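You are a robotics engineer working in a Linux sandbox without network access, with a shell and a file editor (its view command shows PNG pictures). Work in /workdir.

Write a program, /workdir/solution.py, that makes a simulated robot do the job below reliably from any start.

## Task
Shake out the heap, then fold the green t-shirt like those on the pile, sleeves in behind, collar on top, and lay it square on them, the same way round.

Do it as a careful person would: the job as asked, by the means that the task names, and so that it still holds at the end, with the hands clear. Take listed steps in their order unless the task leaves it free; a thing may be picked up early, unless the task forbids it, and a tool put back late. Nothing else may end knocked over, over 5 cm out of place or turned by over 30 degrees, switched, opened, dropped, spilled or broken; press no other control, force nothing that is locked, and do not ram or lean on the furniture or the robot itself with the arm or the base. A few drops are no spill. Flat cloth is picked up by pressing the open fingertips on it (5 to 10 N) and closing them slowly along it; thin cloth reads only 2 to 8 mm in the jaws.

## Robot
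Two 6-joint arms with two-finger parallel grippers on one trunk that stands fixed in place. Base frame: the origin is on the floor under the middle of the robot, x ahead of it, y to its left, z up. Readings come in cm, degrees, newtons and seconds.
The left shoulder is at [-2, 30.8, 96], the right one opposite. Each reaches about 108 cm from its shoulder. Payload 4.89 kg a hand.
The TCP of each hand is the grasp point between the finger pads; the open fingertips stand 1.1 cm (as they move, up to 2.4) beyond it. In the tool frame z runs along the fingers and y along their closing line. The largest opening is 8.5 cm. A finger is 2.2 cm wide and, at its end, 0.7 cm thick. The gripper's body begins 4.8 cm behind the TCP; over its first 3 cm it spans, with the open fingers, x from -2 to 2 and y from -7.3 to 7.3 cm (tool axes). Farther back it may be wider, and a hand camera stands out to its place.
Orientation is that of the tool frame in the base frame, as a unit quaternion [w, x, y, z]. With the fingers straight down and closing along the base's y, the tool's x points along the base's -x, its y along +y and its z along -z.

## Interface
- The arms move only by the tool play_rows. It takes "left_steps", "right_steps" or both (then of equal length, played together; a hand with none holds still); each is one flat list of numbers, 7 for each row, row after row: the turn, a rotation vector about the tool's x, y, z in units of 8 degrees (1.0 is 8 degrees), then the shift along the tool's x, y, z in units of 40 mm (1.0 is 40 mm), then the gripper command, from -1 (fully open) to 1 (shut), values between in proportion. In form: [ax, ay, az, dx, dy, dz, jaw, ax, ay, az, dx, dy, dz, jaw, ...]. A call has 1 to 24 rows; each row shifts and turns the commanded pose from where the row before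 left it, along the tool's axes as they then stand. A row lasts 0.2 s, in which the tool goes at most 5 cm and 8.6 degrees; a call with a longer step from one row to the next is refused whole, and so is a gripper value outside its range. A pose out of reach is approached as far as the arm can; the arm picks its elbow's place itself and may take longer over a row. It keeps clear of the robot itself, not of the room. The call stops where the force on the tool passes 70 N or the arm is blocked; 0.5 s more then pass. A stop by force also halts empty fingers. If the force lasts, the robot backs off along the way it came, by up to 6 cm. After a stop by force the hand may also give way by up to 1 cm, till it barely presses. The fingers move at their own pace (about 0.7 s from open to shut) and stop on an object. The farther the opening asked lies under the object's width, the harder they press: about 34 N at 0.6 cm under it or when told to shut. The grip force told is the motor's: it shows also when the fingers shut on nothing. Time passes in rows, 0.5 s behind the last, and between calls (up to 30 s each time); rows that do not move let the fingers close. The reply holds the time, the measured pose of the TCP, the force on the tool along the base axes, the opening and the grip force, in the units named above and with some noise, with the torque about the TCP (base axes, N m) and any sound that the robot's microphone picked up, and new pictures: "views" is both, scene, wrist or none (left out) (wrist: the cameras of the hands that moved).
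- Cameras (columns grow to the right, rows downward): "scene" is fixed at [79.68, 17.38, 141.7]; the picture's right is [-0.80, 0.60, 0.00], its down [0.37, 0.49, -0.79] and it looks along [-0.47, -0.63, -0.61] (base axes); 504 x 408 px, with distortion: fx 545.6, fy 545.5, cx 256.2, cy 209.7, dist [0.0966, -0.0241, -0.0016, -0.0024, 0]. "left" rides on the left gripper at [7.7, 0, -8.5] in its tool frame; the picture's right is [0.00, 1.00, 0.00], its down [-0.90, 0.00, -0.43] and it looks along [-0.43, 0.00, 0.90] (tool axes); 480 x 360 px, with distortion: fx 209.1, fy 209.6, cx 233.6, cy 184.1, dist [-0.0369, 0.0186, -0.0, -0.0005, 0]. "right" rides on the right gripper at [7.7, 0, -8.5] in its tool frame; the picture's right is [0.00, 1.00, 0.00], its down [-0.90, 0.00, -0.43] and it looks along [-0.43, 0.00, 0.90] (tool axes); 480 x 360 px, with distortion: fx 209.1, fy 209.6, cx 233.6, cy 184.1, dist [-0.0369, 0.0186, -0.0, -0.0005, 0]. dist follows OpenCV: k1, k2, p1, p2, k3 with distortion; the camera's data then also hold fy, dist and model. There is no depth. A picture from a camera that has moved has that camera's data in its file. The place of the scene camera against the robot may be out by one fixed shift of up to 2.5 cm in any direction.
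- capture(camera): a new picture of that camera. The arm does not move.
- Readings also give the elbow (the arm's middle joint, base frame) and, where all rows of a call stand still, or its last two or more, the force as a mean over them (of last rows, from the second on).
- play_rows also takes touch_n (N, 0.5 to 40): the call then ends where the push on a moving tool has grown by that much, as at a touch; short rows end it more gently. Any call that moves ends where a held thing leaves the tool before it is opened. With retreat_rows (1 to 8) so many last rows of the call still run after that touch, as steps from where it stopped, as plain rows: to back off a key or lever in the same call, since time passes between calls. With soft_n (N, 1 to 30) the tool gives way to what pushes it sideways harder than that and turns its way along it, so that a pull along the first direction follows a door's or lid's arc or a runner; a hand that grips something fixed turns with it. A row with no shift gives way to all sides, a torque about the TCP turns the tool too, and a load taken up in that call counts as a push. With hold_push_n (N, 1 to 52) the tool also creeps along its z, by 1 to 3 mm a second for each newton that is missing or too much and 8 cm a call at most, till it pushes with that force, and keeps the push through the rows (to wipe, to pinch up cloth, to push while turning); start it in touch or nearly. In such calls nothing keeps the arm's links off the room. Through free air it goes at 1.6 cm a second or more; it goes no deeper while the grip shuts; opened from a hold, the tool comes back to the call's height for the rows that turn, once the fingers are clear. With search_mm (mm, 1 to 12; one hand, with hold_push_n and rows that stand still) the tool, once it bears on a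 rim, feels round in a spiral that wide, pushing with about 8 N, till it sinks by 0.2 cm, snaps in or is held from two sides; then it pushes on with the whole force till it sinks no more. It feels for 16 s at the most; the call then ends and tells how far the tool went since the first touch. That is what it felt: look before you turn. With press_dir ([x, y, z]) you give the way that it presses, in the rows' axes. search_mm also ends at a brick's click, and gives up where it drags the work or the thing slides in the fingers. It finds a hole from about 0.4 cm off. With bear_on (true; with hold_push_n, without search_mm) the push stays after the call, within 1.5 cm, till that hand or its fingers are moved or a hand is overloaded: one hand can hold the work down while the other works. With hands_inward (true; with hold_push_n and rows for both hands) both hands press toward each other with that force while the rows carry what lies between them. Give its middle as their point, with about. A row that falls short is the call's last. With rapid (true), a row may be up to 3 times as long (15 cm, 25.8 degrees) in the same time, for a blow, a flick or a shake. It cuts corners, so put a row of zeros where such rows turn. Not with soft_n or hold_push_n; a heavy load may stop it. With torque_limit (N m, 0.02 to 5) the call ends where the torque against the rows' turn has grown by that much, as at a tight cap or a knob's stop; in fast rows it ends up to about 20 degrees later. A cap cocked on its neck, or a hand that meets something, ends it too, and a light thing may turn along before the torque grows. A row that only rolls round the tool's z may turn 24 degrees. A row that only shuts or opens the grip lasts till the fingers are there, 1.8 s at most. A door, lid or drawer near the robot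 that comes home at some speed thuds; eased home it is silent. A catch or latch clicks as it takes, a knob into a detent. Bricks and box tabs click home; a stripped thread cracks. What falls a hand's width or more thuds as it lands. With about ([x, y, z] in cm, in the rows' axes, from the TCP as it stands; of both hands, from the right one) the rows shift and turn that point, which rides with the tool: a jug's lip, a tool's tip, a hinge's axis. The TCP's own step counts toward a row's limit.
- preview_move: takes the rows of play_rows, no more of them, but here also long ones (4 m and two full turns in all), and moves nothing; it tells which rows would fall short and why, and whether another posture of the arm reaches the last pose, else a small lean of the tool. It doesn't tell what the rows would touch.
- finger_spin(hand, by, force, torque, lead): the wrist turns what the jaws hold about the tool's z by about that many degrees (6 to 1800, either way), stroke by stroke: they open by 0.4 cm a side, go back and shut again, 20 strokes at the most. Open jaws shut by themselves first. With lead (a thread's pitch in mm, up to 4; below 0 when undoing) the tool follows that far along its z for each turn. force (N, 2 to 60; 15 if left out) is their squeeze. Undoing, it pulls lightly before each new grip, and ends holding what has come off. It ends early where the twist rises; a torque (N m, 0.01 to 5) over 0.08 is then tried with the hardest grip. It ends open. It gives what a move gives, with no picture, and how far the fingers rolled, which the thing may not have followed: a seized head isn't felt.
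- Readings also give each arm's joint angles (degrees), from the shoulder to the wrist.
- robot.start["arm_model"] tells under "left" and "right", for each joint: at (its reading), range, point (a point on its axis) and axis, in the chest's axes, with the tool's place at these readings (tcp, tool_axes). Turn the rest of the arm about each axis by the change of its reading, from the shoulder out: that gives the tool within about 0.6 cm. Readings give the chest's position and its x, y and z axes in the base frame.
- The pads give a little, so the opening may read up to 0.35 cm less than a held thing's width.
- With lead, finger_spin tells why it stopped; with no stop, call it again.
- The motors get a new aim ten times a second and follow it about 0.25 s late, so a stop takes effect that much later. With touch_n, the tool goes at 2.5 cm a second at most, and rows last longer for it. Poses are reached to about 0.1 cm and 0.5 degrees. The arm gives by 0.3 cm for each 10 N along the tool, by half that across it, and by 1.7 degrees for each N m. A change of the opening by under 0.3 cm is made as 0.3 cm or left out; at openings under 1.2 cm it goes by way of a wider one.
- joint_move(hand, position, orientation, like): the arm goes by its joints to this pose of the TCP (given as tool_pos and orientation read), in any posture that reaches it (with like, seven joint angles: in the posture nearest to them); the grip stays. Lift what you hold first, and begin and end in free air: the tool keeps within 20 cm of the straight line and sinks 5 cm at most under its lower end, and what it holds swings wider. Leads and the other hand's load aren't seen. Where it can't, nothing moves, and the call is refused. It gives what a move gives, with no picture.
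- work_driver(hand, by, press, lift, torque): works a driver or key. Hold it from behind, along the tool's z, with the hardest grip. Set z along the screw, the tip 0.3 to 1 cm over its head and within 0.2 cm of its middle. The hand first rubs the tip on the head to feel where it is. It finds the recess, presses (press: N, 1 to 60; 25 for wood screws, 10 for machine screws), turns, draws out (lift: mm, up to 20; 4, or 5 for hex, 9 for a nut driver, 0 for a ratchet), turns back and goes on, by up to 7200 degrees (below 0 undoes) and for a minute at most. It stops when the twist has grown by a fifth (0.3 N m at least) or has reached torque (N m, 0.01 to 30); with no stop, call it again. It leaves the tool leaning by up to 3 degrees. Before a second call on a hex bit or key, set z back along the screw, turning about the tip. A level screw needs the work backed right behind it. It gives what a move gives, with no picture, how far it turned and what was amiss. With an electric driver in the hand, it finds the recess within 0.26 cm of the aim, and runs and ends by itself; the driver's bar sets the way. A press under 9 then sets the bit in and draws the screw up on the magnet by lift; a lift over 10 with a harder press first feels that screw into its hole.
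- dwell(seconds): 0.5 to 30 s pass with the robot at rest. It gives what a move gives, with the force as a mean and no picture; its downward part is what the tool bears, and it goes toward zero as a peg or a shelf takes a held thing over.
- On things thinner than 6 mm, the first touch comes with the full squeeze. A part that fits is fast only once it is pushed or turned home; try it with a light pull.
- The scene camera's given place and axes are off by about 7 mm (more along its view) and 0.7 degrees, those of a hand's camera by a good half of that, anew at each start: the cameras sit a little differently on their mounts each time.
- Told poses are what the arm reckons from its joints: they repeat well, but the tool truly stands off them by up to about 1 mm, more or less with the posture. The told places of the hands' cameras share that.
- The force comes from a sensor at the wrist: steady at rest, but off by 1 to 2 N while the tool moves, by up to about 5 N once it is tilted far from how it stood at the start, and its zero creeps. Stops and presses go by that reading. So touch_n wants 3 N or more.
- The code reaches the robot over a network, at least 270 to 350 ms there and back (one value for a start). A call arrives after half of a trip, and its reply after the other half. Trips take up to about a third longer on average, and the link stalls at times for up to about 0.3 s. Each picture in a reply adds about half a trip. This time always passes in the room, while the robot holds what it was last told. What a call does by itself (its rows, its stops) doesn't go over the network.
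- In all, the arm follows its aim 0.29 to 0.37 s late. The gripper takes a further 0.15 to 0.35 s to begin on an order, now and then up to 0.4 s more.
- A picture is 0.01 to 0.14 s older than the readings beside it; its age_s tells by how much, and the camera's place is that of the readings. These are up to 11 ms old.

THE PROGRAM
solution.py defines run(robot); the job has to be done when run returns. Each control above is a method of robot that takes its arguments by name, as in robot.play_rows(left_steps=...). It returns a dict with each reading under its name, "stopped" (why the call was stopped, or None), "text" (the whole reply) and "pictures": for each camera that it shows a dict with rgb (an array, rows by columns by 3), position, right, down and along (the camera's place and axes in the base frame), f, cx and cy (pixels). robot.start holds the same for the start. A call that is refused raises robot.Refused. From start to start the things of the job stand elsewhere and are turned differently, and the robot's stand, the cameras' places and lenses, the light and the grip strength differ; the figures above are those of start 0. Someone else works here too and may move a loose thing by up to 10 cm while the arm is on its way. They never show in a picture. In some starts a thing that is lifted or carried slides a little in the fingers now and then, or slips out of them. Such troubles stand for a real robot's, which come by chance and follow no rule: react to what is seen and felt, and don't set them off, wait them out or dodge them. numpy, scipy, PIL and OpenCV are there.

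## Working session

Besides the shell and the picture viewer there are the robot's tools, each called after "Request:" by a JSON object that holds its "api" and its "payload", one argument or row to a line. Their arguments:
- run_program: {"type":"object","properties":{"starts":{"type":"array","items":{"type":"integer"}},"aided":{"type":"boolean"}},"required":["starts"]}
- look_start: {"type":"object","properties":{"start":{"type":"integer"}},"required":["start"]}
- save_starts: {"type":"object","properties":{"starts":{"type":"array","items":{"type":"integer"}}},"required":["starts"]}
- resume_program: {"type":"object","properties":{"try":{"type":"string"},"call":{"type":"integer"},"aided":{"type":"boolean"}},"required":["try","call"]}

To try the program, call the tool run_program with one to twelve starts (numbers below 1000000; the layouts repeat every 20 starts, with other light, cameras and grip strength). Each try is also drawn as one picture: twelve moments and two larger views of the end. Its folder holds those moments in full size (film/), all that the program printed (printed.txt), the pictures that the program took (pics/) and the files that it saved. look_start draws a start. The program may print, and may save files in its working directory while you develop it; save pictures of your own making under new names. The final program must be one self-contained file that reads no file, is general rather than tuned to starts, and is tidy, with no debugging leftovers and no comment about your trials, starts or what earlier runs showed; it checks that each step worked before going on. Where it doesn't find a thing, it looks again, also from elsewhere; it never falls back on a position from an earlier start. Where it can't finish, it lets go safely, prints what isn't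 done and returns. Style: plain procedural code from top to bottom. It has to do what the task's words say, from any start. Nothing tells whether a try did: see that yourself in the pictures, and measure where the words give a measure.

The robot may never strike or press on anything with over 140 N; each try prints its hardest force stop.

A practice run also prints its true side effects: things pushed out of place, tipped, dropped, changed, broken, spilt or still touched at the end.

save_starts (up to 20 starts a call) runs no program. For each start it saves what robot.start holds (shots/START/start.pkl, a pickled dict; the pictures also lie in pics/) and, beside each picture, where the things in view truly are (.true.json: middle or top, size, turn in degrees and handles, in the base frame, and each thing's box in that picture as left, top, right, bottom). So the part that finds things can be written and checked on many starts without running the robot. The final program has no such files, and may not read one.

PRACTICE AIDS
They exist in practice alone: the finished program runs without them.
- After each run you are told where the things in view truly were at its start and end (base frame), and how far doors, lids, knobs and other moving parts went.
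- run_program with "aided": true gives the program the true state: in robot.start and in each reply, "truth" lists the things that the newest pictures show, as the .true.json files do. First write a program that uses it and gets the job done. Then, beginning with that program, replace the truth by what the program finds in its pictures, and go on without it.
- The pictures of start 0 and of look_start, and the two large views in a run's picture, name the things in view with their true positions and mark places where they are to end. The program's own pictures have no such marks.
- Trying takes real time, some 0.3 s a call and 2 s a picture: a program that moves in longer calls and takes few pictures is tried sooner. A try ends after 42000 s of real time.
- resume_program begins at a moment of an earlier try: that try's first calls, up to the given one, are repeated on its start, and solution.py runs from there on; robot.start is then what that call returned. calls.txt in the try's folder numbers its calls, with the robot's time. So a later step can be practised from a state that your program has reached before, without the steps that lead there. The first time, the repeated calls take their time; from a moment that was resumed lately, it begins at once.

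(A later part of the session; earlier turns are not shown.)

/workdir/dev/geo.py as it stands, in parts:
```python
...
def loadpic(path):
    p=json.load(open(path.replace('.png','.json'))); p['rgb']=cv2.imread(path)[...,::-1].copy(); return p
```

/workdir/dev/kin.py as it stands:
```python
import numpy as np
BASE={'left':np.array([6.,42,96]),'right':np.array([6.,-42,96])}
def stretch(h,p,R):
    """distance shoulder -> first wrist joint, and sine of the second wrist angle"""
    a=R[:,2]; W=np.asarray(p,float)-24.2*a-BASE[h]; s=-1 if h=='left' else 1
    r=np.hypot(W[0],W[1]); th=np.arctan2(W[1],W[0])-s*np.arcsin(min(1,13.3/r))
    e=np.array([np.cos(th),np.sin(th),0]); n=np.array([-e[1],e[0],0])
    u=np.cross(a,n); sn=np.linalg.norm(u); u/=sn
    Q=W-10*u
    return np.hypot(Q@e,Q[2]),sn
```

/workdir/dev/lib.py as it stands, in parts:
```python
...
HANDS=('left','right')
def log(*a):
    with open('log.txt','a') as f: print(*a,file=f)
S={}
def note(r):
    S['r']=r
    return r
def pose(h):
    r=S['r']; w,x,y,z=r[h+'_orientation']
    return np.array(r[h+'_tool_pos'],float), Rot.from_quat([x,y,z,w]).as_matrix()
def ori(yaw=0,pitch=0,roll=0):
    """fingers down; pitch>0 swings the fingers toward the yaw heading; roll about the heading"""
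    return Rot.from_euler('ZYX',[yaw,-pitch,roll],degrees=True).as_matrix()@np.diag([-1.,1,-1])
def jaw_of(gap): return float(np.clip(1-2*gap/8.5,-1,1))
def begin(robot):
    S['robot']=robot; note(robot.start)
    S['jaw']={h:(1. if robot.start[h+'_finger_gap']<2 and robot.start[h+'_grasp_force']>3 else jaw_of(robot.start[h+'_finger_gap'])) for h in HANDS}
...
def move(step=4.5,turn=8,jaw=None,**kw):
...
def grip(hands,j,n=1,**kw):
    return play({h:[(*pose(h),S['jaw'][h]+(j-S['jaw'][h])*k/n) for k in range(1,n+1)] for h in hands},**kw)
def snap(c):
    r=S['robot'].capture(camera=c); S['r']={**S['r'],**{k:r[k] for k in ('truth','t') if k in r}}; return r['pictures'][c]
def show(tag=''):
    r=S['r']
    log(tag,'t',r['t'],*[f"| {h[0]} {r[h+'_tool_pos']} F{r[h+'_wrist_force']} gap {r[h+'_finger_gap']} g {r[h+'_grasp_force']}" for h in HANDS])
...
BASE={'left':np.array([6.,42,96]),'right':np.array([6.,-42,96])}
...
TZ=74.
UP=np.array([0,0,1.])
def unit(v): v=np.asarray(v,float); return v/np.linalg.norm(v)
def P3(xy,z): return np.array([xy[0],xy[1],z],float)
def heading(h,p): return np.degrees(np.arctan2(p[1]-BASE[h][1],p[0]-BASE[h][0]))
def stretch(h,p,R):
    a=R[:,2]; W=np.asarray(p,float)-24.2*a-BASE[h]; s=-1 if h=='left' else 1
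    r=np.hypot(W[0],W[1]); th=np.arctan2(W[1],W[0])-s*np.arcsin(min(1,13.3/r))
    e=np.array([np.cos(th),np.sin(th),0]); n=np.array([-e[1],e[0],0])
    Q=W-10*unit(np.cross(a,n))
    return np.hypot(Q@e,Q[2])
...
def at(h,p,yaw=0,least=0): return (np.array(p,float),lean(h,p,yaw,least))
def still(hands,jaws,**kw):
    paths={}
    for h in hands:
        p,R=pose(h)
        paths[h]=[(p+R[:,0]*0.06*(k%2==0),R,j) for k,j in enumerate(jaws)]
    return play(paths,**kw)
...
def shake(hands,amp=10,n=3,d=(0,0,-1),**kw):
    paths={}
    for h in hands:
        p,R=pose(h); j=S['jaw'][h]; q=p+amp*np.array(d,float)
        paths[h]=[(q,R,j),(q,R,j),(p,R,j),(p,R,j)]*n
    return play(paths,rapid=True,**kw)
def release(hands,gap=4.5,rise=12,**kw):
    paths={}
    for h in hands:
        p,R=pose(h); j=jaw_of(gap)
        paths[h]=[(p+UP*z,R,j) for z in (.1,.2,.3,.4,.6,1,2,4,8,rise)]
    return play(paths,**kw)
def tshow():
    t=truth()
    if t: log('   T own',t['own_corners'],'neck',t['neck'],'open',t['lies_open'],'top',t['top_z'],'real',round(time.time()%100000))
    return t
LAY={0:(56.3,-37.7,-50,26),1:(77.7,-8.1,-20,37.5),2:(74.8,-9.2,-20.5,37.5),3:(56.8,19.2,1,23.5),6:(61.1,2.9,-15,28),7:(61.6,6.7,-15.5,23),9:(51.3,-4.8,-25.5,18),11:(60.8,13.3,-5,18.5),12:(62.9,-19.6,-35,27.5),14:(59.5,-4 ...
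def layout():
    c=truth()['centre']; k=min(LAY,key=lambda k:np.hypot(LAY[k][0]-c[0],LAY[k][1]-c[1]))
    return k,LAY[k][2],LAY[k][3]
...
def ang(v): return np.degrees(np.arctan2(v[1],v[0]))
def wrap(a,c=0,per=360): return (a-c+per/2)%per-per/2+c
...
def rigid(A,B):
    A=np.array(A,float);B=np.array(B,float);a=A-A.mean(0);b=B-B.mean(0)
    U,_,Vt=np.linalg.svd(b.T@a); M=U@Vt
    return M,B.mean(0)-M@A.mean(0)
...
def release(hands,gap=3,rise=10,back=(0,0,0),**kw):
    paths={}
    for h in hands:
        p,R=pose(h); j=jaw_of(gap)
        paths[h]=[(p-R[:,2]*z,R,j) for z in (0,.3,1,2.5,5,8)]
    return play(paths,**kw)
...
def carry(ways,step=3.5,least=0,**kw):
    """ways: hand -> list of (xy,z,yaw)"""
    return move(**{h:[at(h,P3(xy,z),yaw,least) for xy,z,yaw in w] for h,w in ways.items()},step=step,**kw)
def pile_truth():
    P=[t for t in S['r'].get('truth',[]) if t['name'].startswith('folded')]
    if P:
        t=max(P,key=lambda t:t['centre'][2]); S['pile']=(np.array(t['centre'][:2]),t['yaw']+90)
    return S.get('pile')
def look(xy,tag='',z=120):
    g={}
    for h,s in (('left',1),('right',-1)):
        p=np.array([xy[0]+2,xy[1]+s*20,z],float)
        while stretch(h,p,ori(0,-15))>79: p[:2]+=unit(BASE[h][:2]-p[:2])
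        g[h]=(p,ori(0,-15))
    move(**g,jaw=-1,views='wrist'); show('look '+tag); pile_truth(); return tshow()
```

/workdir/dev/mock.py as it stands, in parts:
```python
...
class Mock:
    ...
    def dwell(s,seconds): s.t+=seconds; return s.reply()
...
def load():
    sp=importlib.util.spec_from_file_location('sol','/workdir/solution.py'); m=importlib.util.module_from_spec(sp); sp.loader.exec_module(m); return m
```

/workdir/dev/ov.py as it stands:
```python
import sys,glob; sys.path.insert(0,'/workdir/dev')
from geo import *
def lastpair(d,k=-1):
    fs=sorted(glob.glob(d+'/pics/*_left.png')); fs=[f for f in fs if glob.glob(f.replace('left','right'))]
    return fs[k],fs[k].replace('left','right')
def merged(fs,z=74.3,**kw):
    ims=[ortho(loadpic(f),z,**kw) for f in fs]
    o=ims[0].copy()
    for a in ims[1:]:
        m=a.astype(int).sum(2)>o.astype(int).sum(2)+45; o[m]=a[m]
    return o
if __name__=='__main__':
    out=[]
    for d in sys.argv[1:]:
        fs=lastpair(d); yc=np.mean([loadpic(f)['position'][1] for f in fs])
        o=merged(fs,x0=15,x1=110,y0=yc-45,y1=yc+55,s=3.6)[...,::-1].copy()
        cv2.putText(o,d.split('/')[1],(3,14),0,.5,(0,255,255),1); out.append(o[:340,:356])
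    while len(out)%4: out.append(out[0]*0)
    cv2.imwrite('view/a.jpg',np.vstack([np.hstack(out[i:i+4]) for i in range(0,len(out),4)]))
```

```bash
cd /workdir && cat > dev/lib2.py <<'EOF'

def tilt(R,d,deg):
    d=unit(d[:2]); return Rot.from_rotvec(np.array([d[1],-d[0],0])*np.radians(deg)).as_matrix()@R
def fit(h,p,R0,limit=79):
    d=np.asarray(p)[:2]-BASE[h][:2]
    if stretch(h,p,R0)<26:
        for t in range(0,-45,-1):
            R=tilt(R0,d,t)
            if stretch(h,p,R)>=26: break
        return R
    best=None
    for t in range(0,100):
        R=tilt(R0,d,t); s=stretch(h,p,R)
        if s<=limit: return R
        if best is None or s<best[0]: best=(s,R)
    return best[1]
def reach(h,p,R0): return stretch(h,p,fit(h,p,R0))
def way(h,xy,z,yaw,back=None,deg=0):
    p=P3(xy,z); R=ori(yaw)
    if deg: R=tilt(R,np.array(back,float),deg)
    return p,fit(h,p,R)
def Rc(p): return np.array([p['right'],p['down'],p['along']],float)
def project(p,P):
    c=(np.asarray(P,float).reshape(-1,3)-np.array(p['position']))@Rc(p).T
    z=np.maximum(c[:,2],1e-3); x=c[:,0]/z;y=c[:,1]/z
    k1,k2,p1,p2,k3=p['dist']; r2=np.minimum(x*x+y*y,4); g=1+k1*r2+k2*r2*r2+k3*r2**3
    uv=np.stack([(x*g+2*p1*x*y+p2*(r2+2*x*x))*p['f']+p['cx'],(y*g+p1*(r2+2*y*y)+2*p2*x*y)*p.get('fy',p['f'])+p['cy']],1)
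    uv[(c[:,2]<=1)|(x*x+y*y>3.9)]=-1000
    return uv
def green_at(pics,P):
    out=np.zeros(len(P),bool)
    for p in pics:
        a=cv2.GaussianBlur(p['rgb'],(3,3),0).astype(np.float32); g=(a[...,1]-a[...,0])/(a[...,1]+a[...,0]+10)
        uv=project(p,P).astype(np.float32)
        out|=cv2.remap(g,uv[None,:,0],uv[None,:,1],cv2.INTER_LINEAR)[0]>.17
    return out
class Lost(Exception): pass
def held(hs,tag=''):
    for h in hs:
        if S['r'][h+'_finger_gap']<.08: show('LOST '+h+' '+tag); raise Lost()
def pinch2(goals,gap=4.5,z=TZ,push=7):
    for k in range(2):
        hs=list(goals)
        move(**{h:[way(h,g[0],z+10,g[1]),way(h,g[0],z+3.3,g[1])] for h,g in goals.items()},jaw={h:jaw_of(gap) for h in hs})
        still(hs,[jaw_of(gap)]*4+[jaw_of(gap*.6),1,1],hold_push_n=push); show('pinched')
        goals={h:g for h,g in goals.items() if S['r'][h+'_finger_gap']<.08}
        if not goals: return
    raise Lost()
EOF
cat > dev/e6.py <<'EOF'
def run(robot):
    try: job(robot)
    except Lost: log('gave up')
def job(robot):
    begin(robot); T=tshow(); k,yr,xn=layout()
    #        gap roll ht sum shake
    gap,roll,ht,tot,shk={6:(4.5,35,25,61,1),9:(3,35,25,61,1),15:(4.5,0,25,61,0),14:(3,35,28,61,0),18:(4.5,35,28,61,1),12:(3,35,25,61,1),
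        16:(4.5,35,25,61,0),1:(3,20,28,61,1),19:(4.5,20,25,61,1),11:(3,35,25,61,1),0:(4.5,35,25,61,1),3:(3,0,25,61,1)}[k]
    c=np.array(T['centre']); tip=np.array(T['own_corners'][2])
    g=tip[:2]+unit((c-tip)[:2])*1.5
    yc=yr+28
    move(**{h:([48,pose(h)[0][1],132],ori(0,-10)) for h in HANDS},views='wrist'); pile_truth()
    move(right=at('right',[45,min(-35,yr-10),110]),left=([xn+28,yr+76,114],ori(0,-15)),views='wrist'); pile_truth()
    pc,pa=S['pile']; log('pile',pc,pa)
    e=np.array([np.cos(np.radians(pa)),np.sin(np.radians(pa))]); n=np.array([-e[1],e[0]])
    move(left=way('left',g,102,0),views='wrist')
    pinch2({'left':(g,0)})
    top=np.array([62,max(yc,5),171.]); hd=heading('left',top); hr=heading('right',top)
    u=np.array([np.cos(np.radians(hr)),np.sin(np.radians(hr)),0])
    move(left=[at('left',P3(g,95)),at('left',[60,yc,130]),(top,ori(hd,80))],right=[pose('right'),pose('right'),(P3(top-u*28,108),ori(hr,45))]); show('high'); held(['left'])
    shake(['left'],amp=14,n=2); held(['left'])
    note(robot.dwell(seconds=.5)); snap('right'); T=tshow()
    q=np.array(T['own_corners'])[0]+UP*1.5
    if q[2]<84: raise Lost()
    Rg=ori(hr,62)
    move(right=(q-Rg[:,2]*14,Rg),jaw=-1,views='wrist'); T=tshow()
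    q=np.array(T['own_corners'])[0]+UP*1.5
    move(right=(q+Rg[:,2]*.5,Rg),step=3,jaw=-1)
    grip(['right'],1); show('air grasp'); held(HANDS)
    d=np.linalg.norm(pose('left')[0]-pose('right')[0]); log('d',d)
    yd=yr+24; yH=90
    mid0=(pose('left')[0]+pose('right')[0])/2; mid1=np.array([52,yd,132.])
    L=[];Rr=[]
    for f in (1/3,2/3,1):
        a=np.radians(90*(1-f)); m=mid0+(mid1-mid0)*f; v=np.array([0,np.cos(a),np.sin(a)])*(d/2-(1 if f==1 else 3))
        L.append(at('left',m+v,hd*(1-f),least=80-40*f)); Rr.append(at('right',m-v,hr*(1-f)+yH*f,least=70-30*f))
    move(left=L,right=Rr); show('spread'); held(HANDS)
    shake(HANDS,amp=10,n=1)
    x0=max(xn+4,37); hang=47
    prof=[(x0,TZ+hang+2),(x0+hang*.35,TZ+hang*.68),(x0+hang*.7,TZ+hang*.36),(x0+hang*.95,TZ+10)]
    carry({h:[((x,yd+s*(d/2-1)),z,yH*(s<0)) for x,z in prof] for h,s in (('left',1),('right',-1))}); show('laid'); held(HANDS)
    release(['left']); move(left=way('left',(x0+22,yr+36),116,0,(-1,0),15),jaw=-1,views='wrist'); T=tshow()
    own=np.array(T['own_corners'])[:,:2]; N=np.array(T['neck'])[:2]
    M,o=rigid([(35.1,-13.3),(0,0)]*5+[(-35.1,-13.3)],[own[3],N]*5+[own[2]]); ev=M[:,0]
    gA=o+M@[14.3,-3.4]
    y1=-90; y0=y1-wrap(180-ang(ev)); log('y0,y1',y0,y1)
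    pinch2({'left':(gA,y0)},gap=gap)
    xh=max(xn+4,33); xA=max(xn+12,41)
    edge=min((pc[1]-15.5/e[0]+(x-pc[0])*e[1]/e[0]) for x in (xh+7,xh+22))
    yA=edge-5; log('room',edge-yr)
    yR=yA-61; xs=xA+54
    while max(reach('left',[xs,yA,TZ+54],ori(y1)),reach('right',[xs,yR,TZ+62.3],ori(90)))>80: xs-=1
    log('xs',xs-xA)
    pr=pose('right')[0]
    move(left=[way('left',gA,TZ+22,y0),way('left',(gA+[70,yA])/2,TZ+45,(y0+y1)/2),way('left',(70,yA),TZ+57,y1)],
         right=[way('right',pr,TZ+28,yH),way('right',(pr[:2]+[70,yR])/2,TZ+52,yH),way('right',(70,yR),TZ+65.3,yH)]); show('side hold'); held(HANDS)
    shake(HANDS,amp=4,n=2,views='both'); tshow()
    w=xs-xA
    prof=[(xs,57),(xs,53),(xs-8,49),(xA+w*.5,w*.5+1),(xA+8,8.5),(xA,4)]
    move(left=[way('left',(x,yA),TZ+z,y1) for x,z in prof]+[way('left',(xA,yA),TZ+3,y1)],
         right=[way('right',(x,yR),TZ+z+8.3,yH) for x,z in prof]+[way('right',(xA-8.3,yR),TZ+3,yH)],step=3.5); show('flat'); held(HANDS)
    release(['right'])
    move(right=way('right',(xA+18,yr+16),116,0,(-1,0),15),jaw=-1,views='both'); T=tshow()
    yB=max(yr+2.2,yA-60); log('B from hem',62-(yA-yB))
    pinch2({'right':((xA,yB),90)},gap=gap); held(HANDS)
    G={'left':(yA,-90),'right':(yB,90)}
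    def both(prof,**kw): return move(**{h:[way(h,(x,y),TZ+z,yaw,(1,0),r) for x,z,r in prof] for h,(y,yaw) in G.items()},**kw)
    both([(xA+6,14,0),(xA+14,36,0),(xh+14,56,0),(xh+5,56,0)],views='both'); show('fold hang'); tshow(); held(HANDS)
    if shk: shake(HANDS,amp=5,n=1)
    dx=tot-ht
    both([(xh+5,53,0),(xh+13,48,0),(xh+dx,ht,0),(xh+dx-8,ht-1,roll*.3),(xh+7,8,roll),(xh,3.2,roll)],step=2.5); show('z laid'); held(HANDS)
    release(HANDS,gap=2.5)
    T=look((xh+16,yA-28),'strip',z=114); pics=list(S['r']['pictures'].values())
    xx=np.arange(xh-8,xh+45,.25); E={}
    for du in (4,12,22,32.7,42,50):
        m=green_at(pics,np.c_[xx,np.full(len(xx),yA-du),np.full(len(xx),75)])
        if m.any(): E[du]=(xx[m].min(),xx[m].max()); log(' edges',du,np.round(np.array(E[du])-xh,1),'w',E[du][1]-E[du][0])
    a,b=E.get(32.7,(xh,xh+28)); ym=yA-32.7; sep=b-a-4
    pinch2({'left':((a+2,ym),0),'right':((b-2,ym),0)},gap=gap+1)
    fin={h:pc-e*18+n*s*sep/2 for h,s in (('left',1),('right',-1))}
    PZ=78.8; yf=max(pa-90,heading('right',fin['right'])-163)
    for phi in range(0,36,5):
        w=-e*np.cos(np.radians(phi))+n*np.sin(np.radians(phi)); c0=pc+e*18-n*12*(phi>0)
        s={h:(fin[h]-c0)@w for h in HANDS}
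        def spot(h,t): r=max(s[h]-t,0); return fin[h]-w*(r+2*min(r/20,1)),PZ+3.6+max(r-2.6,0)
        if reach('right',P3(*spot('right',-2)),ori(yf))<=80.3: break
    log('phi',phi,'reach',reach('right',P3(*spot('right',-2)),ori(yf)),reach('right',P3(*spot('right',99)),ori(yf)))
    m0=np.array([(a+b)/2,ym]); st={h:spot(h,-4) for h in HANDS}; m2=(st['left'][0]+st['right'][0])/2; m1=m0+[0,12]
    a1=ang(st['left'][0]-st['right'][0]); sep1=np.linalg.norm(st['left'][0]-st['right'][0])
    W={}
    for h,sg in (('left',1),('right',-1)):
        W[h]=[way(h,m0+[-sg*sep/2,dy],TZ+z,0) for dy,z in ((3,9),(10,24),(12,45))]
        for f in (1/3,2/3,1):
            t=np.radians(180+(a1-180)*f)
            W[h].append(way(h,m1+(m2-m1)*f+sg*np.array([np.cos(t),np.sin(t)])*(sep+(sep1-sep)*f)/2,TZ+45+(st[h][1]+1-TZ-45)*f,yf*f))
    move(**{h:W[h][:3] for h in HANDS},step=3,views='both'); show('package up'); tshow(); held(HANDS)
    move(**{h:W[h][3:] for h in HANDS},step=3,turn=6,views='both'); show('over pile'); tshow(); held(HANDS)
    ts=sorted([-2,8,16,24,s['right'],s['left']+.01])
    def tool(h,t):
        xy,z=spot(h,t); return way(h,xy,z,yf,e,roll*np.clip(t/25,0,1))
    move(**{h:[tool(h,t) for t in ts] for h in HANDS},step=2.5); show('placed'); tshow()
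    release(HANDS,gap=2.5)
    move(left=(P3(pc-e*1,110),ori(pa,-20)),right=way('right',(50,yr+15),115,0),jaw=-1,views='both'); T=tshow(); log('pile now',pile_truth())
    if k in (3,11,0):
        p=pc+n*19.5
        move(left=[(P3(p,100),ori(pa)),(P3(p,78),ori(pa))],jaw=1)
        move(left=(P3(p,75),None),step=.5,touch_n=4); show('table')
        z=pose('left')[0][2]+.3
        move(left=[(P3(p,z),None),(P3(p-n*8,z),None)],step=.5,touch_n=20); show('pushed')
        move(left=[(P3(p,z),None),(P3(p,100),None),(P3(pc,110),ori(pa,-20))],jaw=-1,views='wrist'); log('pile now',pile_truth())
EOF
cat dev/lib.py dev/lib2.py dev/e6.py > solution.py
cat > dev/m6.py <<'EOF'
from mock import *
os.makedirs('/tmp/m',exist_ok=True); os.chdir('/tmp/m'); open('log.txt','w')
PILE={0:(50.5,28.8,-78),1:(63.9,58.4,-75),3:(49.7,80,-77),6:(58,67,-100),9:(46,56,-90),11:(45.7,70.2,-98),12:(59.1,38.8,-73),14:(46.9,49.2,-91),15:(57,67,-90),16:(64,62,-90),18:(50.4,46.6,-80),19:(44.2,64.1,-85)}
for k in PILE:
    m=load(); _,_,yr,xn=m.LAY[k]; x0=max(xn+4,37)
    T0=[t for t in json.load(open(f'/workdir/shots/{k}/pics/000_left.true.json'))['things'] if 'neck' in t][0]
    def tf(s):
        T=dict(T0)
        if s.n>=6: p=s.P['left'][0]; T['own_corners']=[p-[0,8,77]]*4
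        if s.n>=14: T['own_corners']=[[x0+45,yr-14,74],[x0+20,yr+18,74],[x0+47,yr+62,74],[x0,yr+12,74]]; T['neck']=[x0+13,yr+47,74]
        return [T,{'name':'folded','centre':[*PILE[k][:2],77.8],'yaw':PILE[k][2]}]
    m.green_at=lambda pics,P:np.zeros(len(P),bool)
    r=Mock(k,tf); m.run(r); print(k,'t',round(r.t),r.n)
EOF
cd dev && python3 m6.py; grep -E "phi|xs|room|B from" /tmp/m/log.txt | paste - - - - | cut -c1-200
```

```text
  start 0 c 1 line [226] {'left far': ((81.6), ([ 48.,  -4., 132.]))}
  start 0 c 30 line [226] {'right near': ((20.3), 32, ([ 33., -48.,  77.]))}
  start 0 c 31 line [226] {'right near': ((23.3), 33, ([ 34., -49.,  82.]))}
  start 0 c 37 line [226] {'left near': ((21.0), 30, ([32., 37., 84.]))}
  start 0 c 38 line [226] {'left near': ((20.2), 30, ([30., 37., 82.]))}
  start 0 c 39 line [226] {'left near': ((22.1), 31, ([31., 36., 85.]))}
0 t 139 44
1 t 127 41
  start 3 c 36 line [226] {'right far': ((85.9), ([ 68.,  51., 114.]))}
  start 3 c 37 line [226] {'right far': ((83.7), ([35., 64., 82.]))}
  start 3 c 38 line [226] {'right far': ((83.7), ([35., 64., 82.]))}
  start 3 c 39 line [226] {'right far': ((81.4), ([34., 62., 84.]))}
3 t 138 44
  start 6 c 30 line [226] {'left near': ((19.9), 31, ([33., 47., 77.]))}
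  start 6 c 31 line [226] {'left near': ((22.9), 32, ([34., 47., 82.]))}
  start 6 c 37 line [226] {'right far': ((84.0), ([38., 58., 82.]))}
  start 6 c 38 line [226] {'right far': ((84.0), ([38., 58., 82.]))}
  start 6 c 39 line [226] {'right far': ((82.3), ([36., 57., 84.])), 'left j6': (-175, ([38., 83., 89.]))}
6 t 126 40
  start 9 c 30 line [226] {'left near': ((20.1), 32, ([33., 35., 77.]))}
  start 9 c 31 line [226] {'left near': ((23.0), 33, ([34., 35., 82.]))}
  start 9 c 39 line [226] {'left j6': (-173, ([28., 68., 82.]))}
  start 9 c 40 line [226] {'left j6': (-178, ([25., 70., 90.]))}
9 t 127 41
  start 11 c 30 line [226] {'left near': ((20.4), 32, ([33., 48., 77.]))}
  start 11 c 31 line [226] {'left near': ((23.4), 33, ([34., 49., 82.]))}
  start 11 c 37 line [226] {'right far': ((83.0), ([28., 60., 84.]))}
  start 11 c 38 line [226] {'left j6': (179, ([30., 85., 82.])), 'right far': ((83.5), ([26., 61., 82.]))}
  start 11 c 39 line [226] {'left j6': (172, ([25., 85., 89.])), 'right far': ((81.9), ([24., 59., 84.]))}
  start 11 c 40 line [226] {'left j6': (-178, ([26., 84., 90.]))}
11 t 139 44
  start 12 c 30 line [226] {'right near': ((21.3), 33, ([ 33., -33.,  77.]))}
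  start 12 c 31 line [226] {'right near': ((22.6), 34, ([ 33., -32.,  80.]))}
  start 12 c 37 line [226] {'right far': ((81.6), ([ 87.,  27., 120.]))}
12 t 127 41
  start 14 c 29 line [226] {'left near': ((23.7), 36, ([33., 29., 77.]))}
  start 14 c 30 line [226] {'left near': ((23.9), 36, ([33., 28., 77.]))}
14 t 123 39
15 t 124 39
  start 16 c 30 line [226] {'right near': ((23.1), 34, ([ 38., -13.,  84.]))}
  start 16 c 35 line [226] {'right far': ((81.4), ([ 81.,  34., 117.]))}
16 t 125 39
  start 18 c 39 line [226] {'left near': ((23.5), 33, ([31., 55., 82.]))}
  start 18 c 40 line [226] {'left near': ((23.7), 33, ([31., 55., 83.]))}
18 t 126 41
  start 19 c 38 line [226] {'left j6': (-176, ([25., 74., 82.]))}
  start 19 c 39 line [226] {'left j6': (180, ([23., 75., 90.]))}
  start 19 c 40 line [226] {'left j6': (-169, ([24., 74., 91.]))}
19 t 126 40
room 60.72187688205682	xs 54	B from hem 8.478123117943184	phi 0 reach 78.93708620616813 52.29874050335331
room 58.22680164020442	xs 54.0	B from hem 10.973198359795575	phi 35 reach 78.96861009944706 78.97638315375457
room 60.852864875284475	xs 54	B from hem 8.347135124715528	phi 35 reach 85.059836697742 83.72469128351558
room 66.78986845789635	xs 54	B from hem 2.410131542103656	phi 20 reach 78.95386065140283 78.99929998243326
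room 66.0	xs 54	B from hem 3.200000000000003	phi 5 reach 78.96661225810263 78.4864494094905
room 58.24064286322918	xs 54	B from hem 10.95935713677082	phi 15 reach 78.94192673939773 78.94884690146215
room 51.75232175858879	xs 54	B from hem 17.44767824141121	phi 10 reach 79.31948140362366 64.89166452558159
room 58.55625288940087	xs 54	B from hem 10.643747110599136	phi 0 reach 78.94835205419949 72.39448213480257
room 67.0	xs 54	B from hem 2.200000000000003	phi 25 reach 79.32855247758377 78.86445922224664
room 62.0	xs 52.0	B from hem 7.200000000000003	phi 25 reach 80.20722969811473 78.86186117712455
room 58.52708691640292	xs 54	B from hem 10.67291308359708	phi 5 reach 78.91525051475614 68.76666105236897
room 62.67334013126923	xs 54	B from hem 6.526659868730775	phi 15 reach 79.16320800758517 78.7938525565132
```

```bash
cd /workdir && cat >> dev/lib2.py <<'EOF'
_g=np.arange(-90,91,3.); _t=np.array([(a,b,0) for a in _g for b in _g if np.hypot(a,b)<=95])
LEANS=(Rot.from_rotvec(np.tile(_t,(5,1)),degrees=True)*Rot.from_euler('z',np.repeat([0,-12,12,-25,25],len(_t))[:,None],degrees=True))
LEAN_COST=LEANS.magnitude()*57.3; LEANS=LEANS.as_matrix()
def strain(h,p,R):
    a=R[:,:,2]; W=p-24.2*a-BASE[h]; r=np.hypot(W[:,0],W[:,1])
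    th=np.arctan2(W[:,1],W[:,0])+(1 if h=='left' else -1)*np.arcsin(np.minimum(1,13.3/np.maximum(r,1e-6)))
    e=np.c_[np.cos(th),np.sin(th),0*th]; u=np.cross(a,np.c_[-e[:,1],e[:,0],0*th]); sn=np.linalg.norm(u,axis=1); u/=np.maximum(sn,1e-6)[:,None]
    Q=W-10*u; s=np.hypot((Q*e).sum(1),Q[:,2])
    roll=np.degrees(np.abs(np.arctan2(-(u*R[:,:,1]).sum(1),-(u*R[:,:,0]).sum(1))))
    floor=min(p[2]-2.4,80)
    over=[s-79.5,26-s,19-r,(roll-165)/5,(.45-sn)*30,floor+3.5-(p[2]+7.7*R[:,2,0]-8.5*R[:,2,2]),floor+1.5-(p[2]-6.5*np.abs(R[:,2,1])-7.5*R[:,2,2])]
    return np.maximum(over,0).sum(0)
def fit(h,p,R0):
    p=np.asarray(p,float)
    if strain(h,p,R0[None])[0]==0: return R0
    R=LEANS@R0
    return R[np.argmin(LEAN_COST+40*strain(h,p,R))]
def reach(h,p,R0): return 79.5+strain(h,np.asarray(p,float),fit(h,p,R0)[None])[0]
EOF
sed -i "s/move(\*\*{h:(\[48,pose(h)\[0\]\[1\],132\],ori(0,-10)) for h in HANDS},views='wrist')/move(**{h:way(h,[48,pose(h)[0][1]],130,0,(-1,0),10) for h in HANDS},views='wrist')/" dev/e6.py
cat dev/lib.py dev/lib2.py dev/e6.py > solution.py; cd dev && time python3 m6.py; grep -E "phi|xs|room|B from" /tmp/m/log.txt | paste - - - - | cut -c1-200
```

```text
0 t 139 44
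1 t 127 41
  start 3 c 36 line [244] {'right far': ((85.9), ([ 68.,  51., 114.]))}
  start 3 c 37 line [244] {'right far': ((83.7), ([35., 64., 82.]))}
  start 3 c 38 line [244] {'right far': ((83.7), ([35., 64., 82.]))}
  start 3 c 39 line [244] {'right far': ((81.5), ([34., 62., 84.]))}
3 t 138 44
  start 6 c 39 line [244] {'left j6': (-171, ([39., 82., 89.]))}
6 t 126 40
  start 9 c 38 line [244] {'left j6': (174, ([34., 67., 86.]))}
  start 9 c 41 line [244] {'left j6': (-179, ([27., 69., 92.]))}
9 t 127 41
  start 11 c 38 line [244] {'left j6': (172, ([31., 84., 83.]))}
  start 11 c 40 line [244] {'left j6': (-169, ([29., 83., 93.]))}
11 t 139 44
  start 12 c 37 line [244] {'right far': ((81.6), ([ 87.,  27., 120.]))}
12 t 127 41
  start 14 c 36 line [244] {'left j6': (172, ([33., 61., 85.]))}
  start 14 c 39 line [244] {'left j6': (-172, ([30., 62., 93.]))}
14 t 123 39
15 t 124 39
  start 16 c 30 line [244] {'right near': ((23.8), 35, ([ 38., -13.,  84.]))}
  start 16 c 35 line [244] {'right far': ((81.5), ([ 81.,  34., 117.]))}
16 t 125 39
18 t 126 41
  start 19 c 38 line [244] {'left j6': (172, ([27., 74., 83.]))}
  start 19 c 40 line [244] {'left j6': (-178, ([25., 74., 92.]))}
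19 t 126 40
room 60.72187688205682	xs 54	B from hem 8.478123117943184	phi 0 reach 79.5 79.5
room 58.22680164020442	xs 54.0	B from hem 10.973198359795575	phi 35 reach 79.5 79.5
room 60.852864875284475	xs 54	B from hem 8.347135124715528	phi 35 reach 85.06424704178139 83.7428825175412
room 66.78986845789635	xs 54	B from hem 2.410131542103656	phi 20 reach 79.5 79.5
room 66.0	xs 54	B from hem 3.200000000000003	phi 5 reach 79.5 79.5
room 58.24064286322918	xs 54	B from hem 10.95935713677082	phi 15 reach 79.5 79.5
room 51.75232175858879	xs 54	B from hem 17.44767824141121	phi 10 reach 79.5 79.5
room 58.55625288940087	xs 54	B from hem 10.643747110599136	phi 0 reach 79.5 79.5
room 67.0	xs 54	B from hem 2.200000000000003	phi 25 reach 79.5 79.5
room 62.0	xs 52.0	B from hem 7.200000000000003	phi 25 reach 80.25858378471956 79.5
room 58.52708691640292	xs 54	B from hem 10.67291308359708	phi 5 reach 79.5 79.5
room 62.67334013126923	xs 54	B from hem 6.526659868730775	phi 15 reach 79.5 79.5
real	0m5.583s
user	0m4.976s
sys	0m0.662s
```

```bash
cd /workdir && python3 - <<'EOF'
s=open('dev/e6.py').read()
s=s.replace("    for phi in range(0,36,5):","    YF={'right':yf,'left':max(pa-90,heading('left',fin['left'])+38-160)}\n    for phi in range(0,36,5):")
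s=s.replace("(st[h][1]+1-TZ-45)*f,yf*f))","(st[h][1]+1-TZ-45)*f,YF[h]*f))").replace("return way(h,xy,z,yf,e,roll*np.clip(t/25,0,1))","return way(h,xy,z,YF[h],e,min(roll,25)*np.clip(t/25,0,1))")
s=s.replace("    if k in (3,11,0):","    if k in (3,12,0):")
open('dev/e6.py','w').write(s)
EOF
cat dev/lib.py dev/lib2.py dev/e6.py > solution.py; cd dev && python3 m6.py | grep -v " t "
```

```text
  start 3 c 36 line [244] {'right far': ((85.9), ([ 68.,  51., 114.]))}
  start 3 c 37 line [244] {'right far': ((83.7), ([35., 64., 82.]))}
  start 3 c 38 line [244] {'right far': ((83.7), ([35., 64., 82.]))}
  start 3 c 39 line [244] {'right far': ((81.5), ([34., 62., 84.]))}
  start 12 c 37 line [244] {'right far': ((81.6), ([ 87.,  27., 120.]))}
  start 16 c 30 line [244] {'right near': ((23.8), 35, ([ 38., -13.,  84.]))}
  start 16 c 35 line [244] {'right far': ((81.5), ([ 81.,  34., 117.]))}
```

Request:
{"api": "run_program", "payload": {
  "starts": [0,1,3,6,9,11,12,14,15,16,18,19],
  "aided": true
}}

```text
start 0: the program ran to its end; ended at 132 s after 38 calls; force stops 0; side effects: none; picture: runs/008_start0/film.png
truly, at the start (base frame, cm): green t-shirt middle [56.3, -37.7, 78.1], its own corners (two of the hem, then the upper outer ends) [[69.4, -39.4, 74.3], [54.5, -39.9, 74.2], [67.2, -28.4, 74.2], [64.0, -45.4, 74.1]], the middle of its top edge [43.7, -33.6, 74.7], 13% lying open
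truly, at the end (base frame, cm): green t-shirt middle [44.7, -20.6, 74.8], its own corners (two of the hem, then the upper outer ends) [[38.9, -51.3, 69.1], [45.3, -51.1, 71.2], [35.7, -6.0, 74.1], [53.0, -2.3, 74.5]], the middle of its top edge [47.2, 9.3, 74.2], 43% lying open

start 1: the program ran to its end; ended at 163 s after 42 calls; force stops 0; side effects: none; picture: runs/008_start1/film.png
truly, at the start (base frame, cm): green t-shirt middle [77.7, -8.1, 78.1], its own corners (two of the hem, then the upper outer ends) [[90.8, -6.9, 74.3], [76.3, -10.7, 74.2], [86.3, 3.3, 74.2], [86.8, -14.0, 74.1]], the middle of its top edge [64.5, -6.9, 74.8], 13% lying open; folded green t-shirt middle [63.9, 58.4, 77.8], turned -75.0 degrees
truly, at the end (base frame, cm): green t-shirt middle [64.6, 47.8, 78.7], its own corners (two of the hem, then the upper outer ends) [[69.3, 55.9, 79.2], [73.1, 37.5, 74.1], [71.5, 31.1, 74.1], [71.6, 56.5, 80.7]], the middle of its top edge [81.4, 49.1, 79.2], 35% lying open; folded green t-shirt middle [63.9, 58.4, 77.8], turned -75.0 degrees; folded green t-shirt middle [64.1, 58.9, 75.9], turned -77.0 degrees; shirt board middle [64.4, 58.7, 74.4], turned -76.0 degrees

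start 3: the program ran to its end; ended at 168 s after 46 calls; force stops 0; side effects: none; picture: runs/008_start3/film.png
truly, at the start (base frame, cm): green t-shirt middle [56.8, 19.2, 78.1], its own corners (two of the hem, then the upper outer ends) [[68.8, 13.9, 74.3], [54.3, 17.6, 74.2], [69.8, 25.0, 74.1], [61.9, 9.7, 74.1]], the middle of its top edge [45.8, 26.8, 74.8], 13% lying open; folded green t-shirt middle [49.7, 80.0, 77.8], turned -77.0 degrees
truly, at the end (base frame, cm): green t-shirt middle [64.9, 51.9, 77.4], its own corners (two of the hem, then the upper outer ends) [[53.6, 61.3, 75.2], [64.9, 36.6, 74.2], [70.6, 43.7, 74.1], [56.1, 61.1, 75.0]], the middle of its top edge [71.5, 60.6, 74.2], 17% lying open; folded green t-shirt middle [51.1, 75.7, 77.8], turned -76.0 degrees; folded green t-shirt middle [51.3, 76.1, 75.9], turned -77.0 degrees; shirt board middle [51.5, 76.0, 74.4], turned -76.0 degrees

start 6: the program ran to its end; ended at 157 s after 42 calls; force stops 0; side effects: none; picture: runs/008_start6/film.png
truly, at the start (base frame, cm): green t-shirt middle [61.1, 2.9, 78.1], its own corners (two of the hem, then the upper outer ends) [[74.0, 0.6, 74.3], [59.1, 0.7, 74.2], [72.3, 11.7, 74.1], [68.4, -5.1, 74.1]], the middle of its top edge [48.6, 7.5, 74.8], 13% lying open
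truly, at the end (base frame, cm): green t-shirt middle [57.4, 60.4, 80.6], its own corners (two of the hem, then the upper outer ends) [[69.7, 59.2, 79.4], [62.1, 53.0, 79.3], [65.2, 52.1, 79.0], [67.6, 54.6, 78.9]], the middle of its top edge [73.3, 51.0, 75.3], 23% lying open; folded green t-shirt middle [58.7, 66.9, 77.8], turned -100.0 degrees; folded green t-shirt middle [59.1, 67.2, 75.9], turned -102.0 degrees; shirt board middle [59.2, 67.0, 74.4], turned -101.0 degrees

start 9: the program ran to its end; ended at 160 s after 41 calls; force stops 0; side effects: none; picture: runs/008_start9/film.png
truly, at the start (base frame, cm): green t-shirt middle [51.3, -4.8, 78.1], its own corners (two of the hem, then the upper outer ends) [[63.8, -8.9, 74.3], [49.0, -6.7, 74.2], [63.7, 2.3, 74.1], [57.4, -13.8, 74.1]], the middle of its top edge [39.6, 1.5, 74.8], 13% lying open
truly, at the end (base frame, cm): green t-shirt middle [59.3, 50.2, 79.6], its own corners (two of the hem, then the upper outer ends) [[60.2, 59.2, 79.0], [60.5, 37.2, 74.2], [66.5, 43.9, 75.2], [67.3, 57.6, 79.2]], the middle of its top edge [78.2, 55.9, 75.4], 30% lying open; folded green t-shirt middle [47.1, 56.0, 77.8], turned -79.0 degrees; folded green t-shirt middle [47.4, 56.5, 75.9], turned -81.0 degrees; shirt board middle [47.6, 56.3, 74.4], turned -80.0 degrees

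start 11: the program ran to its end; ended at 25 s after 6 calls; force stops 0; side effects: none; picture: runs/008_start11/film.png
truly, at the start (base frame, cm): green t-shirt middle [60.8, 13.3, 78.1], its own corners (two of the hem, then the upper outer ends) [[73.5, 16.9, 74.3], [59.9, 10.5, 74.2], [67.2, 26.1, 74.2], [70.8, 9.2, 74.1]], the middle of its top edge [47.5, 12.2, 74.8], 13% lying open
truly, at the end (base frame, cm): green t-shirt middle [59.3, 22.4, 78.7], its own corners (two of the hem, then the upper outer ends) [[71.4, 14.3, 74.2], [56.8, 21.5, 75.6], [61.4, 32.2, 83.8], [60.8, 11.5, 74.1]], the middle of its top edge [53.8, 31.9, 77.6], 11% lying open

start 12: the program ran to its end; ended at 134 s after 37 calls; force stops 0; side effects: none; picture: runs/008_start12/film.png
truly, at the start (base frame, cm): green t-shirt middle [62.9, -19.6, 78.1], its own corners (two of the hem, then the upper outer ends) [[76.1, -20.2, 74.3], [61.3, -22.0, 74.2], [73.0, -9.4, 74.1], [71.2, -26.6, 74.1]], the middle of its top edge [50.0, -16.6, 74.8], 13% lying open
truly, at the end (base frame, cm): green t-shirt middle [44.0, -13.2, 74.5], its own corners (two of the hem, then the upper outer ends) [[43.9, -37.9, 60.8], [34.4, -35.5, 70.3], [35.4, -0.3, 74.1], [51.8, 0.0, 76.2]], the middle of its top edge [47.7, 16.4, 74.2], 39% lying open

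start 14: the program ran to its end; ended at 160 s after 41 calls; force stops 0; side effects: none; picture: runs/008_start14/film.png
truly, at the start (base frame, cm): green t-shirt middle [59.5, -4.2, 78.1], its own corners (two of the hem, then the upper outer ends) [[72.5, -6.7, 74.3], [57.5, -6.3, 74.2], [71.0, 4.3, 74.1], [66.7, -12.4, 74.1]], the middle of its top edge [47.2, 0.7, 74.8], 13% lying open
truly, at the end (base frame, cm): green t-shirt middle [55.1, 46.1, 80.0], its own corners (two of the hem, then the upper outer ends) [[58.7, 47.7, 79.2], [58.4, 40.1, 79.0], [62.2, 38.3, 79.1], [61.2, 54.3, 78.9]], the middle of its top edge [73.3, 45.4, 74.2], 32% lying open; folded green t-shirt middle [46.9, 49.2, 77.8], turned -91.0 degrees; folded green t-shirt middle [47.2, 49.5, 75.9], turned -93.0 degrees; shirt board middle [47.4, 49.3, 74.4], turned -92.0 degrees

start 15: the program ran to its end; ended at 148 s after 41 calls; force stops 0; side effects: none; picture: runs/008_start15/film.png
truly, at the start (base frame, cm): green t-shirt middle [63.3, 7.2, 78.1], its own corners (two of the hem, then the upper outer ends) [[76.2, 4.9, 74.3], [61.3, 5.0, 74.2], [74.5, 16.0, 74.2], [70.6, -0.8, 74.1]], the middle of its top edge [50.8, 11.8, 74.8], 13% lying open
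truly, at the end (base frame, cm): green t-shirt middle [67.8, 53.0, 79.8], its own corners (two of the hem, then the upper outer ends) [[61.4, 67.3, 79.0], [57.1, 48.5, 74.9], [73.1, 44.3, 74.1], [68.8, 62.3, 79.4]], the middle of its top edge [71.5, 55.4, 75.7], 15% lying open; folded green t-shirt middle [57.9, 67.2, 77.8], turned -70.0 degrees; folded green t-shirt middle [58.0, 67.7, 75.9], turned -72.0 degrees; shirt board middle [58.3, 67.6, 74.4], turned -71.0 degrees

start 16: the program ran to its end; ended at 148 s after 41 calls; force stops 0; side effects: none; picture: runs/008_start16/film.png
truly, at the start (base frame, cm): green t-shirt middle [71.1, -1.0, 78.1], its own corners (two of the hem, then the upper outer ends) [[84.0, 1.4, 74.3], [70.0, -3.7, 74.2], [78.6, 11.2, 74.1], [80.7, -5.9, 74.1]], the middle of its top edge [57.8, -1.0, 74.8], 13% lying open
truly, at the end (base frame, cm): green t-shirt middle [60.5, 59.6, 80.1], its own corners (two of the hem, then the upper outer ends) [[72.3, 57.8, 81.0], [62.4, 43.9, 75.5], [69.3, 49.6, 79.8], [69.2, 54.9, 79.8]], the middle of its top edge [77.0, 50.5, 79.0], 30% lying open; folded green t-shirt middle [65.3, 61.5, 77.8], turned -109.0 degrees; folded green t-shirt middle [65.8, 61.7, 75.9], turned -110.0 degrees; shirt board middle [65.9, 61.5, 74.4], turned -109.0 degrees

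start 18: the program ran to its end; ended at 153 s after 41 calls; force stops 0; side effects: none; picture: runs/008_start18/film.png
truly, at the start (base frame, cm): green t-shirt middle [64.5, -12.3, 78.1], its own corners (two of the hem, then the upper outer ends) [[76.7, -17.2, 74.3], [62.1, -14.0, 74.2], [77.4, -6.1, 74.2], [70.0, -21.6, 74.1]], the middle of its top edge [53.3, -5.1, 74.8], 13% lying open
truly, at the end (base frame, cm): green t-shirt middle [53.3, 45.9, 80.3], its own corners (two of the hem, then the upper outer ends) [[60.9, 57.4, 79.1], [64.4, 34.3, 79.0], [64.7, 45.7, 79.6], [63.7, 48.9, 79.1]], the middle of its top edge [69.7, 48.2, 75.7], 30% lying open; folded green t-shirt middle [50.4, 46.6, 77.8], turned -80.0 degrees; folded green t-shirt middle [50.7, 47.1, 75.9], turned -82.0 degrees; shirt board middle [50.9, 46.9, 74.4], turned -81.0 degrees

start 19: the program ran to its end; ended at 149 s after 41 calls; force stops 0; side effects: none; picture: runs/008_start19/film.png
truly, at the start (base frame, cm): green t-shirt middle [58.2, -0.6, 78.1], its own corners (two of the hem, then the upper outer ends) [[71.1, 2.3, 74.3], [57.2, -3.4, 74.2], [65.3, 11.8, 74.2], [68.0, -5.2, 74.1]], the middle of its top edge [45.0, -1.1, 74.8], 13% lying open
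truly, at the end (base frame, cm): green t-shirt middle [50.1, 59.6, 80.4], its own corners (two of the hem, then the upper outer ends) [[57.9, 64.4, 79.8], [58.5, 50.8, 78.0], [59.2, 58.9, 79.0], [62.0, 55.7, 80.2]], the middle of its top edge [64.4, 58.9, 74.1], 24% lying open; folded green t-shirt middle [44.2, 64.1, 77.8], turned -85.0 degrees; folded green t-shirt middle [44.5, 64.6, 75.9], turned -86.0 degrees; shirt board middle [44.7, 64.4, 74.4], turned -86.0 degrees
```

```bash
cd /workdir && cat > dev/st2.py <<'EOF'
import sys,glob,os; sys.path.insert(0,'/workdir/dev')
from ov import *
# one row per run: every downward look after the first n, rectified
skip=int(sys.argv[1]); ncol=int(sys.argv[2]); rows=[]
for d in sys.argv[3:]:
    row=[]; ids=sorted({os.path.basename(f)[:3] for f in glob.glob(d+'/pics/*.png')})
    for i in ids:
        if int(i)<skip: continue
        fs=[f for f in glob.glob(f'{d}/pics/{i}_*.png') if 'scene' not in f]
        fs=[f for f in fs if loadpic(f)['along'][2]<-.95 and loadpic(f)['position'][2]>108]
        if not fs: continue
        yc=np.mean([loadpic(x)['position'][1] for x in fs]); xc=np.mean([loadpic(x)['position'][0] for x in fs])+4
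        o=merged(fs,x0=xc-39,x1=xc+39,y0=yc-47,y1=yc+47,s=3.5)[...,::-1].copy()[:270,:326]
        cv2.putText(o,d.split('start')[1]+' '+i,(3,14),0,.5,(0,0,255),1); row.append(o)
    row=row[:ncol]
    while len(row)<ncol: row.append(np.zeros((270,326,3),np.uint8))
    rows.append(np.hstack(row))
cv2.imwrite('view/a.jpg',np.vstack(rows))
EOF
python3 dev/st2.py 8 4 runs/008_start{6,9,14,18}; cut -c1-200 runs/008_start14/log.txt
```

```text
   T own [[72.5, -6.7, 74.3], [57.5, -6.3, 74.2], [71.0, 4.3, 74.1], [66.7, -12.4, 74.1]] neck [47.2, 0.7, 74.8] open 0.13 top 86.2 real 88224
pile [46.9 49.2] -1.0
pinched t 16.3 | l [69.89, 3.29, 76.65] F[0.1, -0.6, 6.5] gap 0.4 g 44.5 | r [44.88, -34.93, 110.05] F[-0.2, -0.1, 0.5] gap 8.53 g 0.0
  short left 0.5 [ 61.95   4.59 170.64] [ 62.   5. 171.]
high t 23.6 | l [61.95, 4.59, 170.64] F[-1.2, 2.0, -5.3] gap 0.4 g 44.8 | r [40.61, -12.98, 107.95] F[1.1, -0.2, 1.7] gap 8.53 g 0.0
   T own [[61.4, -4.5, 94.1], [66.4, 5.8, 116.2], [64.4, 3.2, 171.5], [66.0, 12.1, 101.3]] neck [65.3, -2.6, 134.1] open 0.07 top 172.3 real 88539
   T own [[61.5, -4.5, 94.2], [66.5, 5.7, 116.2], [64.4, 3.2, 171.5], [66.1, 12.0, 101.3]] neck [65.2, -2.7, 134.2] open 0.07 top 172.3 real 88564
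air grasp t 36.4 | l [61.94, 4.64, 170.69] F[-1.4, 1.8, -5.6] gap 0.4 g 44.5 | r [61.8, -4.14, 95.48] F[0.2, 0.0, 3.2] gap 0.28 g 44.8
d 75.72088285275073
spread t 40.3 | l [52.13, 35.79, 131.91] F[0.8, 1.0, -1.5] gap 0.4 g 44.2 | r [52.16, -37.88, 132.0] F[0.6, 0.7, 0.6] gap 0.24 g 44.6
laid t 48.0 | l [81.54, 35.92, 83.91] F[-0.6, -0.7, -0.4] gap 0.4 g 44.7 | r [81.52, -37.93, 83.95] F[0.2, 0.2, 1.0] gap 0.24 g 44.6
   T own [[81.5, -39.2, 81.7], [54.0, -6.2, 74.5], [83.9, 38.5, 75.1], [37.4, -13.2, 74.1]] neck [50.1, 21.9, 74.2] open 0.65 top 84.6 real 88886
y0,y1 -41.39016267894124 -90
pinched t 65.2 | l [43.4, 8.92, 76.66] F[0.0, -1.1, 5.9] gap 0.28 g 10.8 | r [81.49, -37.92, 83.96] F[-0.1, 0.8, 0.1] gap 0.24 g 45.0
room 58.55625288940087
xs 54
side hold t 69.8 | l [70.08, 28.43, 130.76] F[-0.4, -0.3, -0.3] gap 0.28 g 10.4 | r [70.09, -32.46, 139.3] F[0.1, 0.5, -0.9] gap 0.24 g 44.8
   T own [[70.7, -33.5, 136.9], [70.3, -34.4, 94.5], [72.6, 17.3, 78.4], [67.6, 14.7, 111.1]] neck [70.5, 31.3, 114.2] open 0.11 top 139.9 real 89134
flat t 82.5 | l [40.93, 28.46, 77.06] F[-0.2, -0.2, 1.0] gap 0.28 g 10.2 | r [32.75, -32.5, 76.93] F[0.9, 0.5, 0.2] gap 0.24 g 44.5
   T own [[31.3, -26.9, 65.2], [76.3, -25.8, 66.1], [91.0, 20.1, 74.3], [57.0, 15.0, 74.1]] neck [54.7, 32.2, 74.3] open 0.73 top 76.2 real 89371
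B from hem 10.643747110599136
pinched t 100.9 | l [40.91, 28.47, 77.06] F[-0.4, -0.2, 0.9] gap 0.28 g 9.8 | r [41.01, -22.84, 76.66] F[0.2, 0.9, 6.5] gap 0.2 g 10.2
fold hang t 106.1 | l [38.07, 28.28, 129.98] F[-0.2, -0.1, -0.5] gap 0.28 g 10.7 | r [38.17, -22.95, 129.87] F[0.1, 0.8, -0.4] gap 0.2 g 10.2
   T own [[44.0, -24.6, 113.1], [41.9, -22.4, 88.1], [45.7, 19.0, 77.9], [34.5, 20.2, 107.3]] neck [40.7, 31.9, 113.7] open 0.17 top 128.6 real 89637
z laid t 117.2 | l [33.12, 28.63, 77.28] F[1.1, 0.5, 4.1] gap 0.28 g 10.0 | r [33.11, -22.72, 77.08] F[0.9, 0.3, 0.9] gap 0.2 g 10.0
look strip t 123.5 | l [51.02, 20.59, 113.99] F[-0.8, -1.2, 0.1] gap 8.53 g 0.0 | r [51.01, -19.44, 113.92] F[0.8, 0.2, -0.1] gap 8.53 g 0.0
   T own [[46.5, -26.4, 68.9], [47.0, -23.6, 74.2], [39.8, 17.8, 74.1], [51.3, 20.7, 75.8]] neck [46.3, 34.6, 75.5] open 0.45 top 78.9 real 89793
 edges 4 [-0.8 25.5] w 26.25
 edges 12 [-0.5 26. ] w 26.5
 edges 22 [-0.2 26. ] w 26.25
 edges 32.7 [ 0.  24.8] w 24.75
 edges 42 [ 0.  23.5] w 23.5
 edges 50 [ 0.2 25. ] w 24.75
pinched t 135.7 | l [35.16, -4.33, 76.63] F[0.6, -0.6, 7.8] gap 0.28 g 10.4 | r [55.77, -4.22, 76.79] F[0.6, 1.0, 7.2] gap 0.48 g 9.0
phi 0 reach 79.5 79.5
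  short right 0.5 [ 55.6    8.1  118.59] [ 55.75         7.85625289 119.        ]
package up t 140.2 | l [35.25, 7.74, 118.79] F[0.3, -0.3, -0.6] gap 0.28 g 10.0 | r [55.6, 8.1, 118.59] F[0.1, 0.1, -1.0] gap 0.24 g 45.0
   T own [[45.6, 4.6, 90.9], [55.4, 3.8, 86.4], [53.5, 7.1, 84.2], [41.9, 7.7, 88.1]] neck [47.9, 15.0, 75.8] open 0.12 top 117.7 real 89988
over pile t 146.5 | l [71.13, 59.06, 120.76] F[0.1, -0.1, 0.0] gap 0.28 g 9.6 | r [70.66, 38.43, 120.72] F[1.1, 0.4, 1.5] gap 0.24 g 44.3
   T own [[67.9, 45.4, 94.9], [67.9, 36.9, 90.8], [71.5, 37.3, 87.5], [69.7, 51.0, 89.3]] neck [73.8, 44.7, 78.5] open 0.11 top 122.2 real 90070
  stopped: stopped in row 1 (left hand): the arm was blocked (arm near the other arm); the commanded pose is now the measured one
  short left 12.9 [39.43 59.77 90.08] [29.0838102  59.88756315 82.4       ]
  short right 13.0 [39.19 39.01 90.09] [28.72167277 39.14072348 82.4       ]
placed t 153.2 | l [39.43, 59.77, 90.08] F[0.7, 0.9, -0.4] gap 0.28 g 9.9 | r [39.19, 39.01, 90.09] F[0.1, 0.1, 1.7] gap 0.24 g 44.5
   T own [[58.6, 47.7, 79.2], [58.4, 40.1, 79.0], [62.2, 38.3, 79.1], [61.1, 54.3, 78.9]] neck [73.3, 45.4, 74.2] open 0.3 top 89.3 real 90165
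   T own [[58.7, 47.7, 79.2], [58.4, 40.1, 79.0], [62.2, 38.3, 79.1], [61.2, 54.3, 78.9]] neck [73.3, 45.4, 74.2] open 0.32 top 85.7 real 90190
pile now (array([46.9, 49.2]), -1.0)
```

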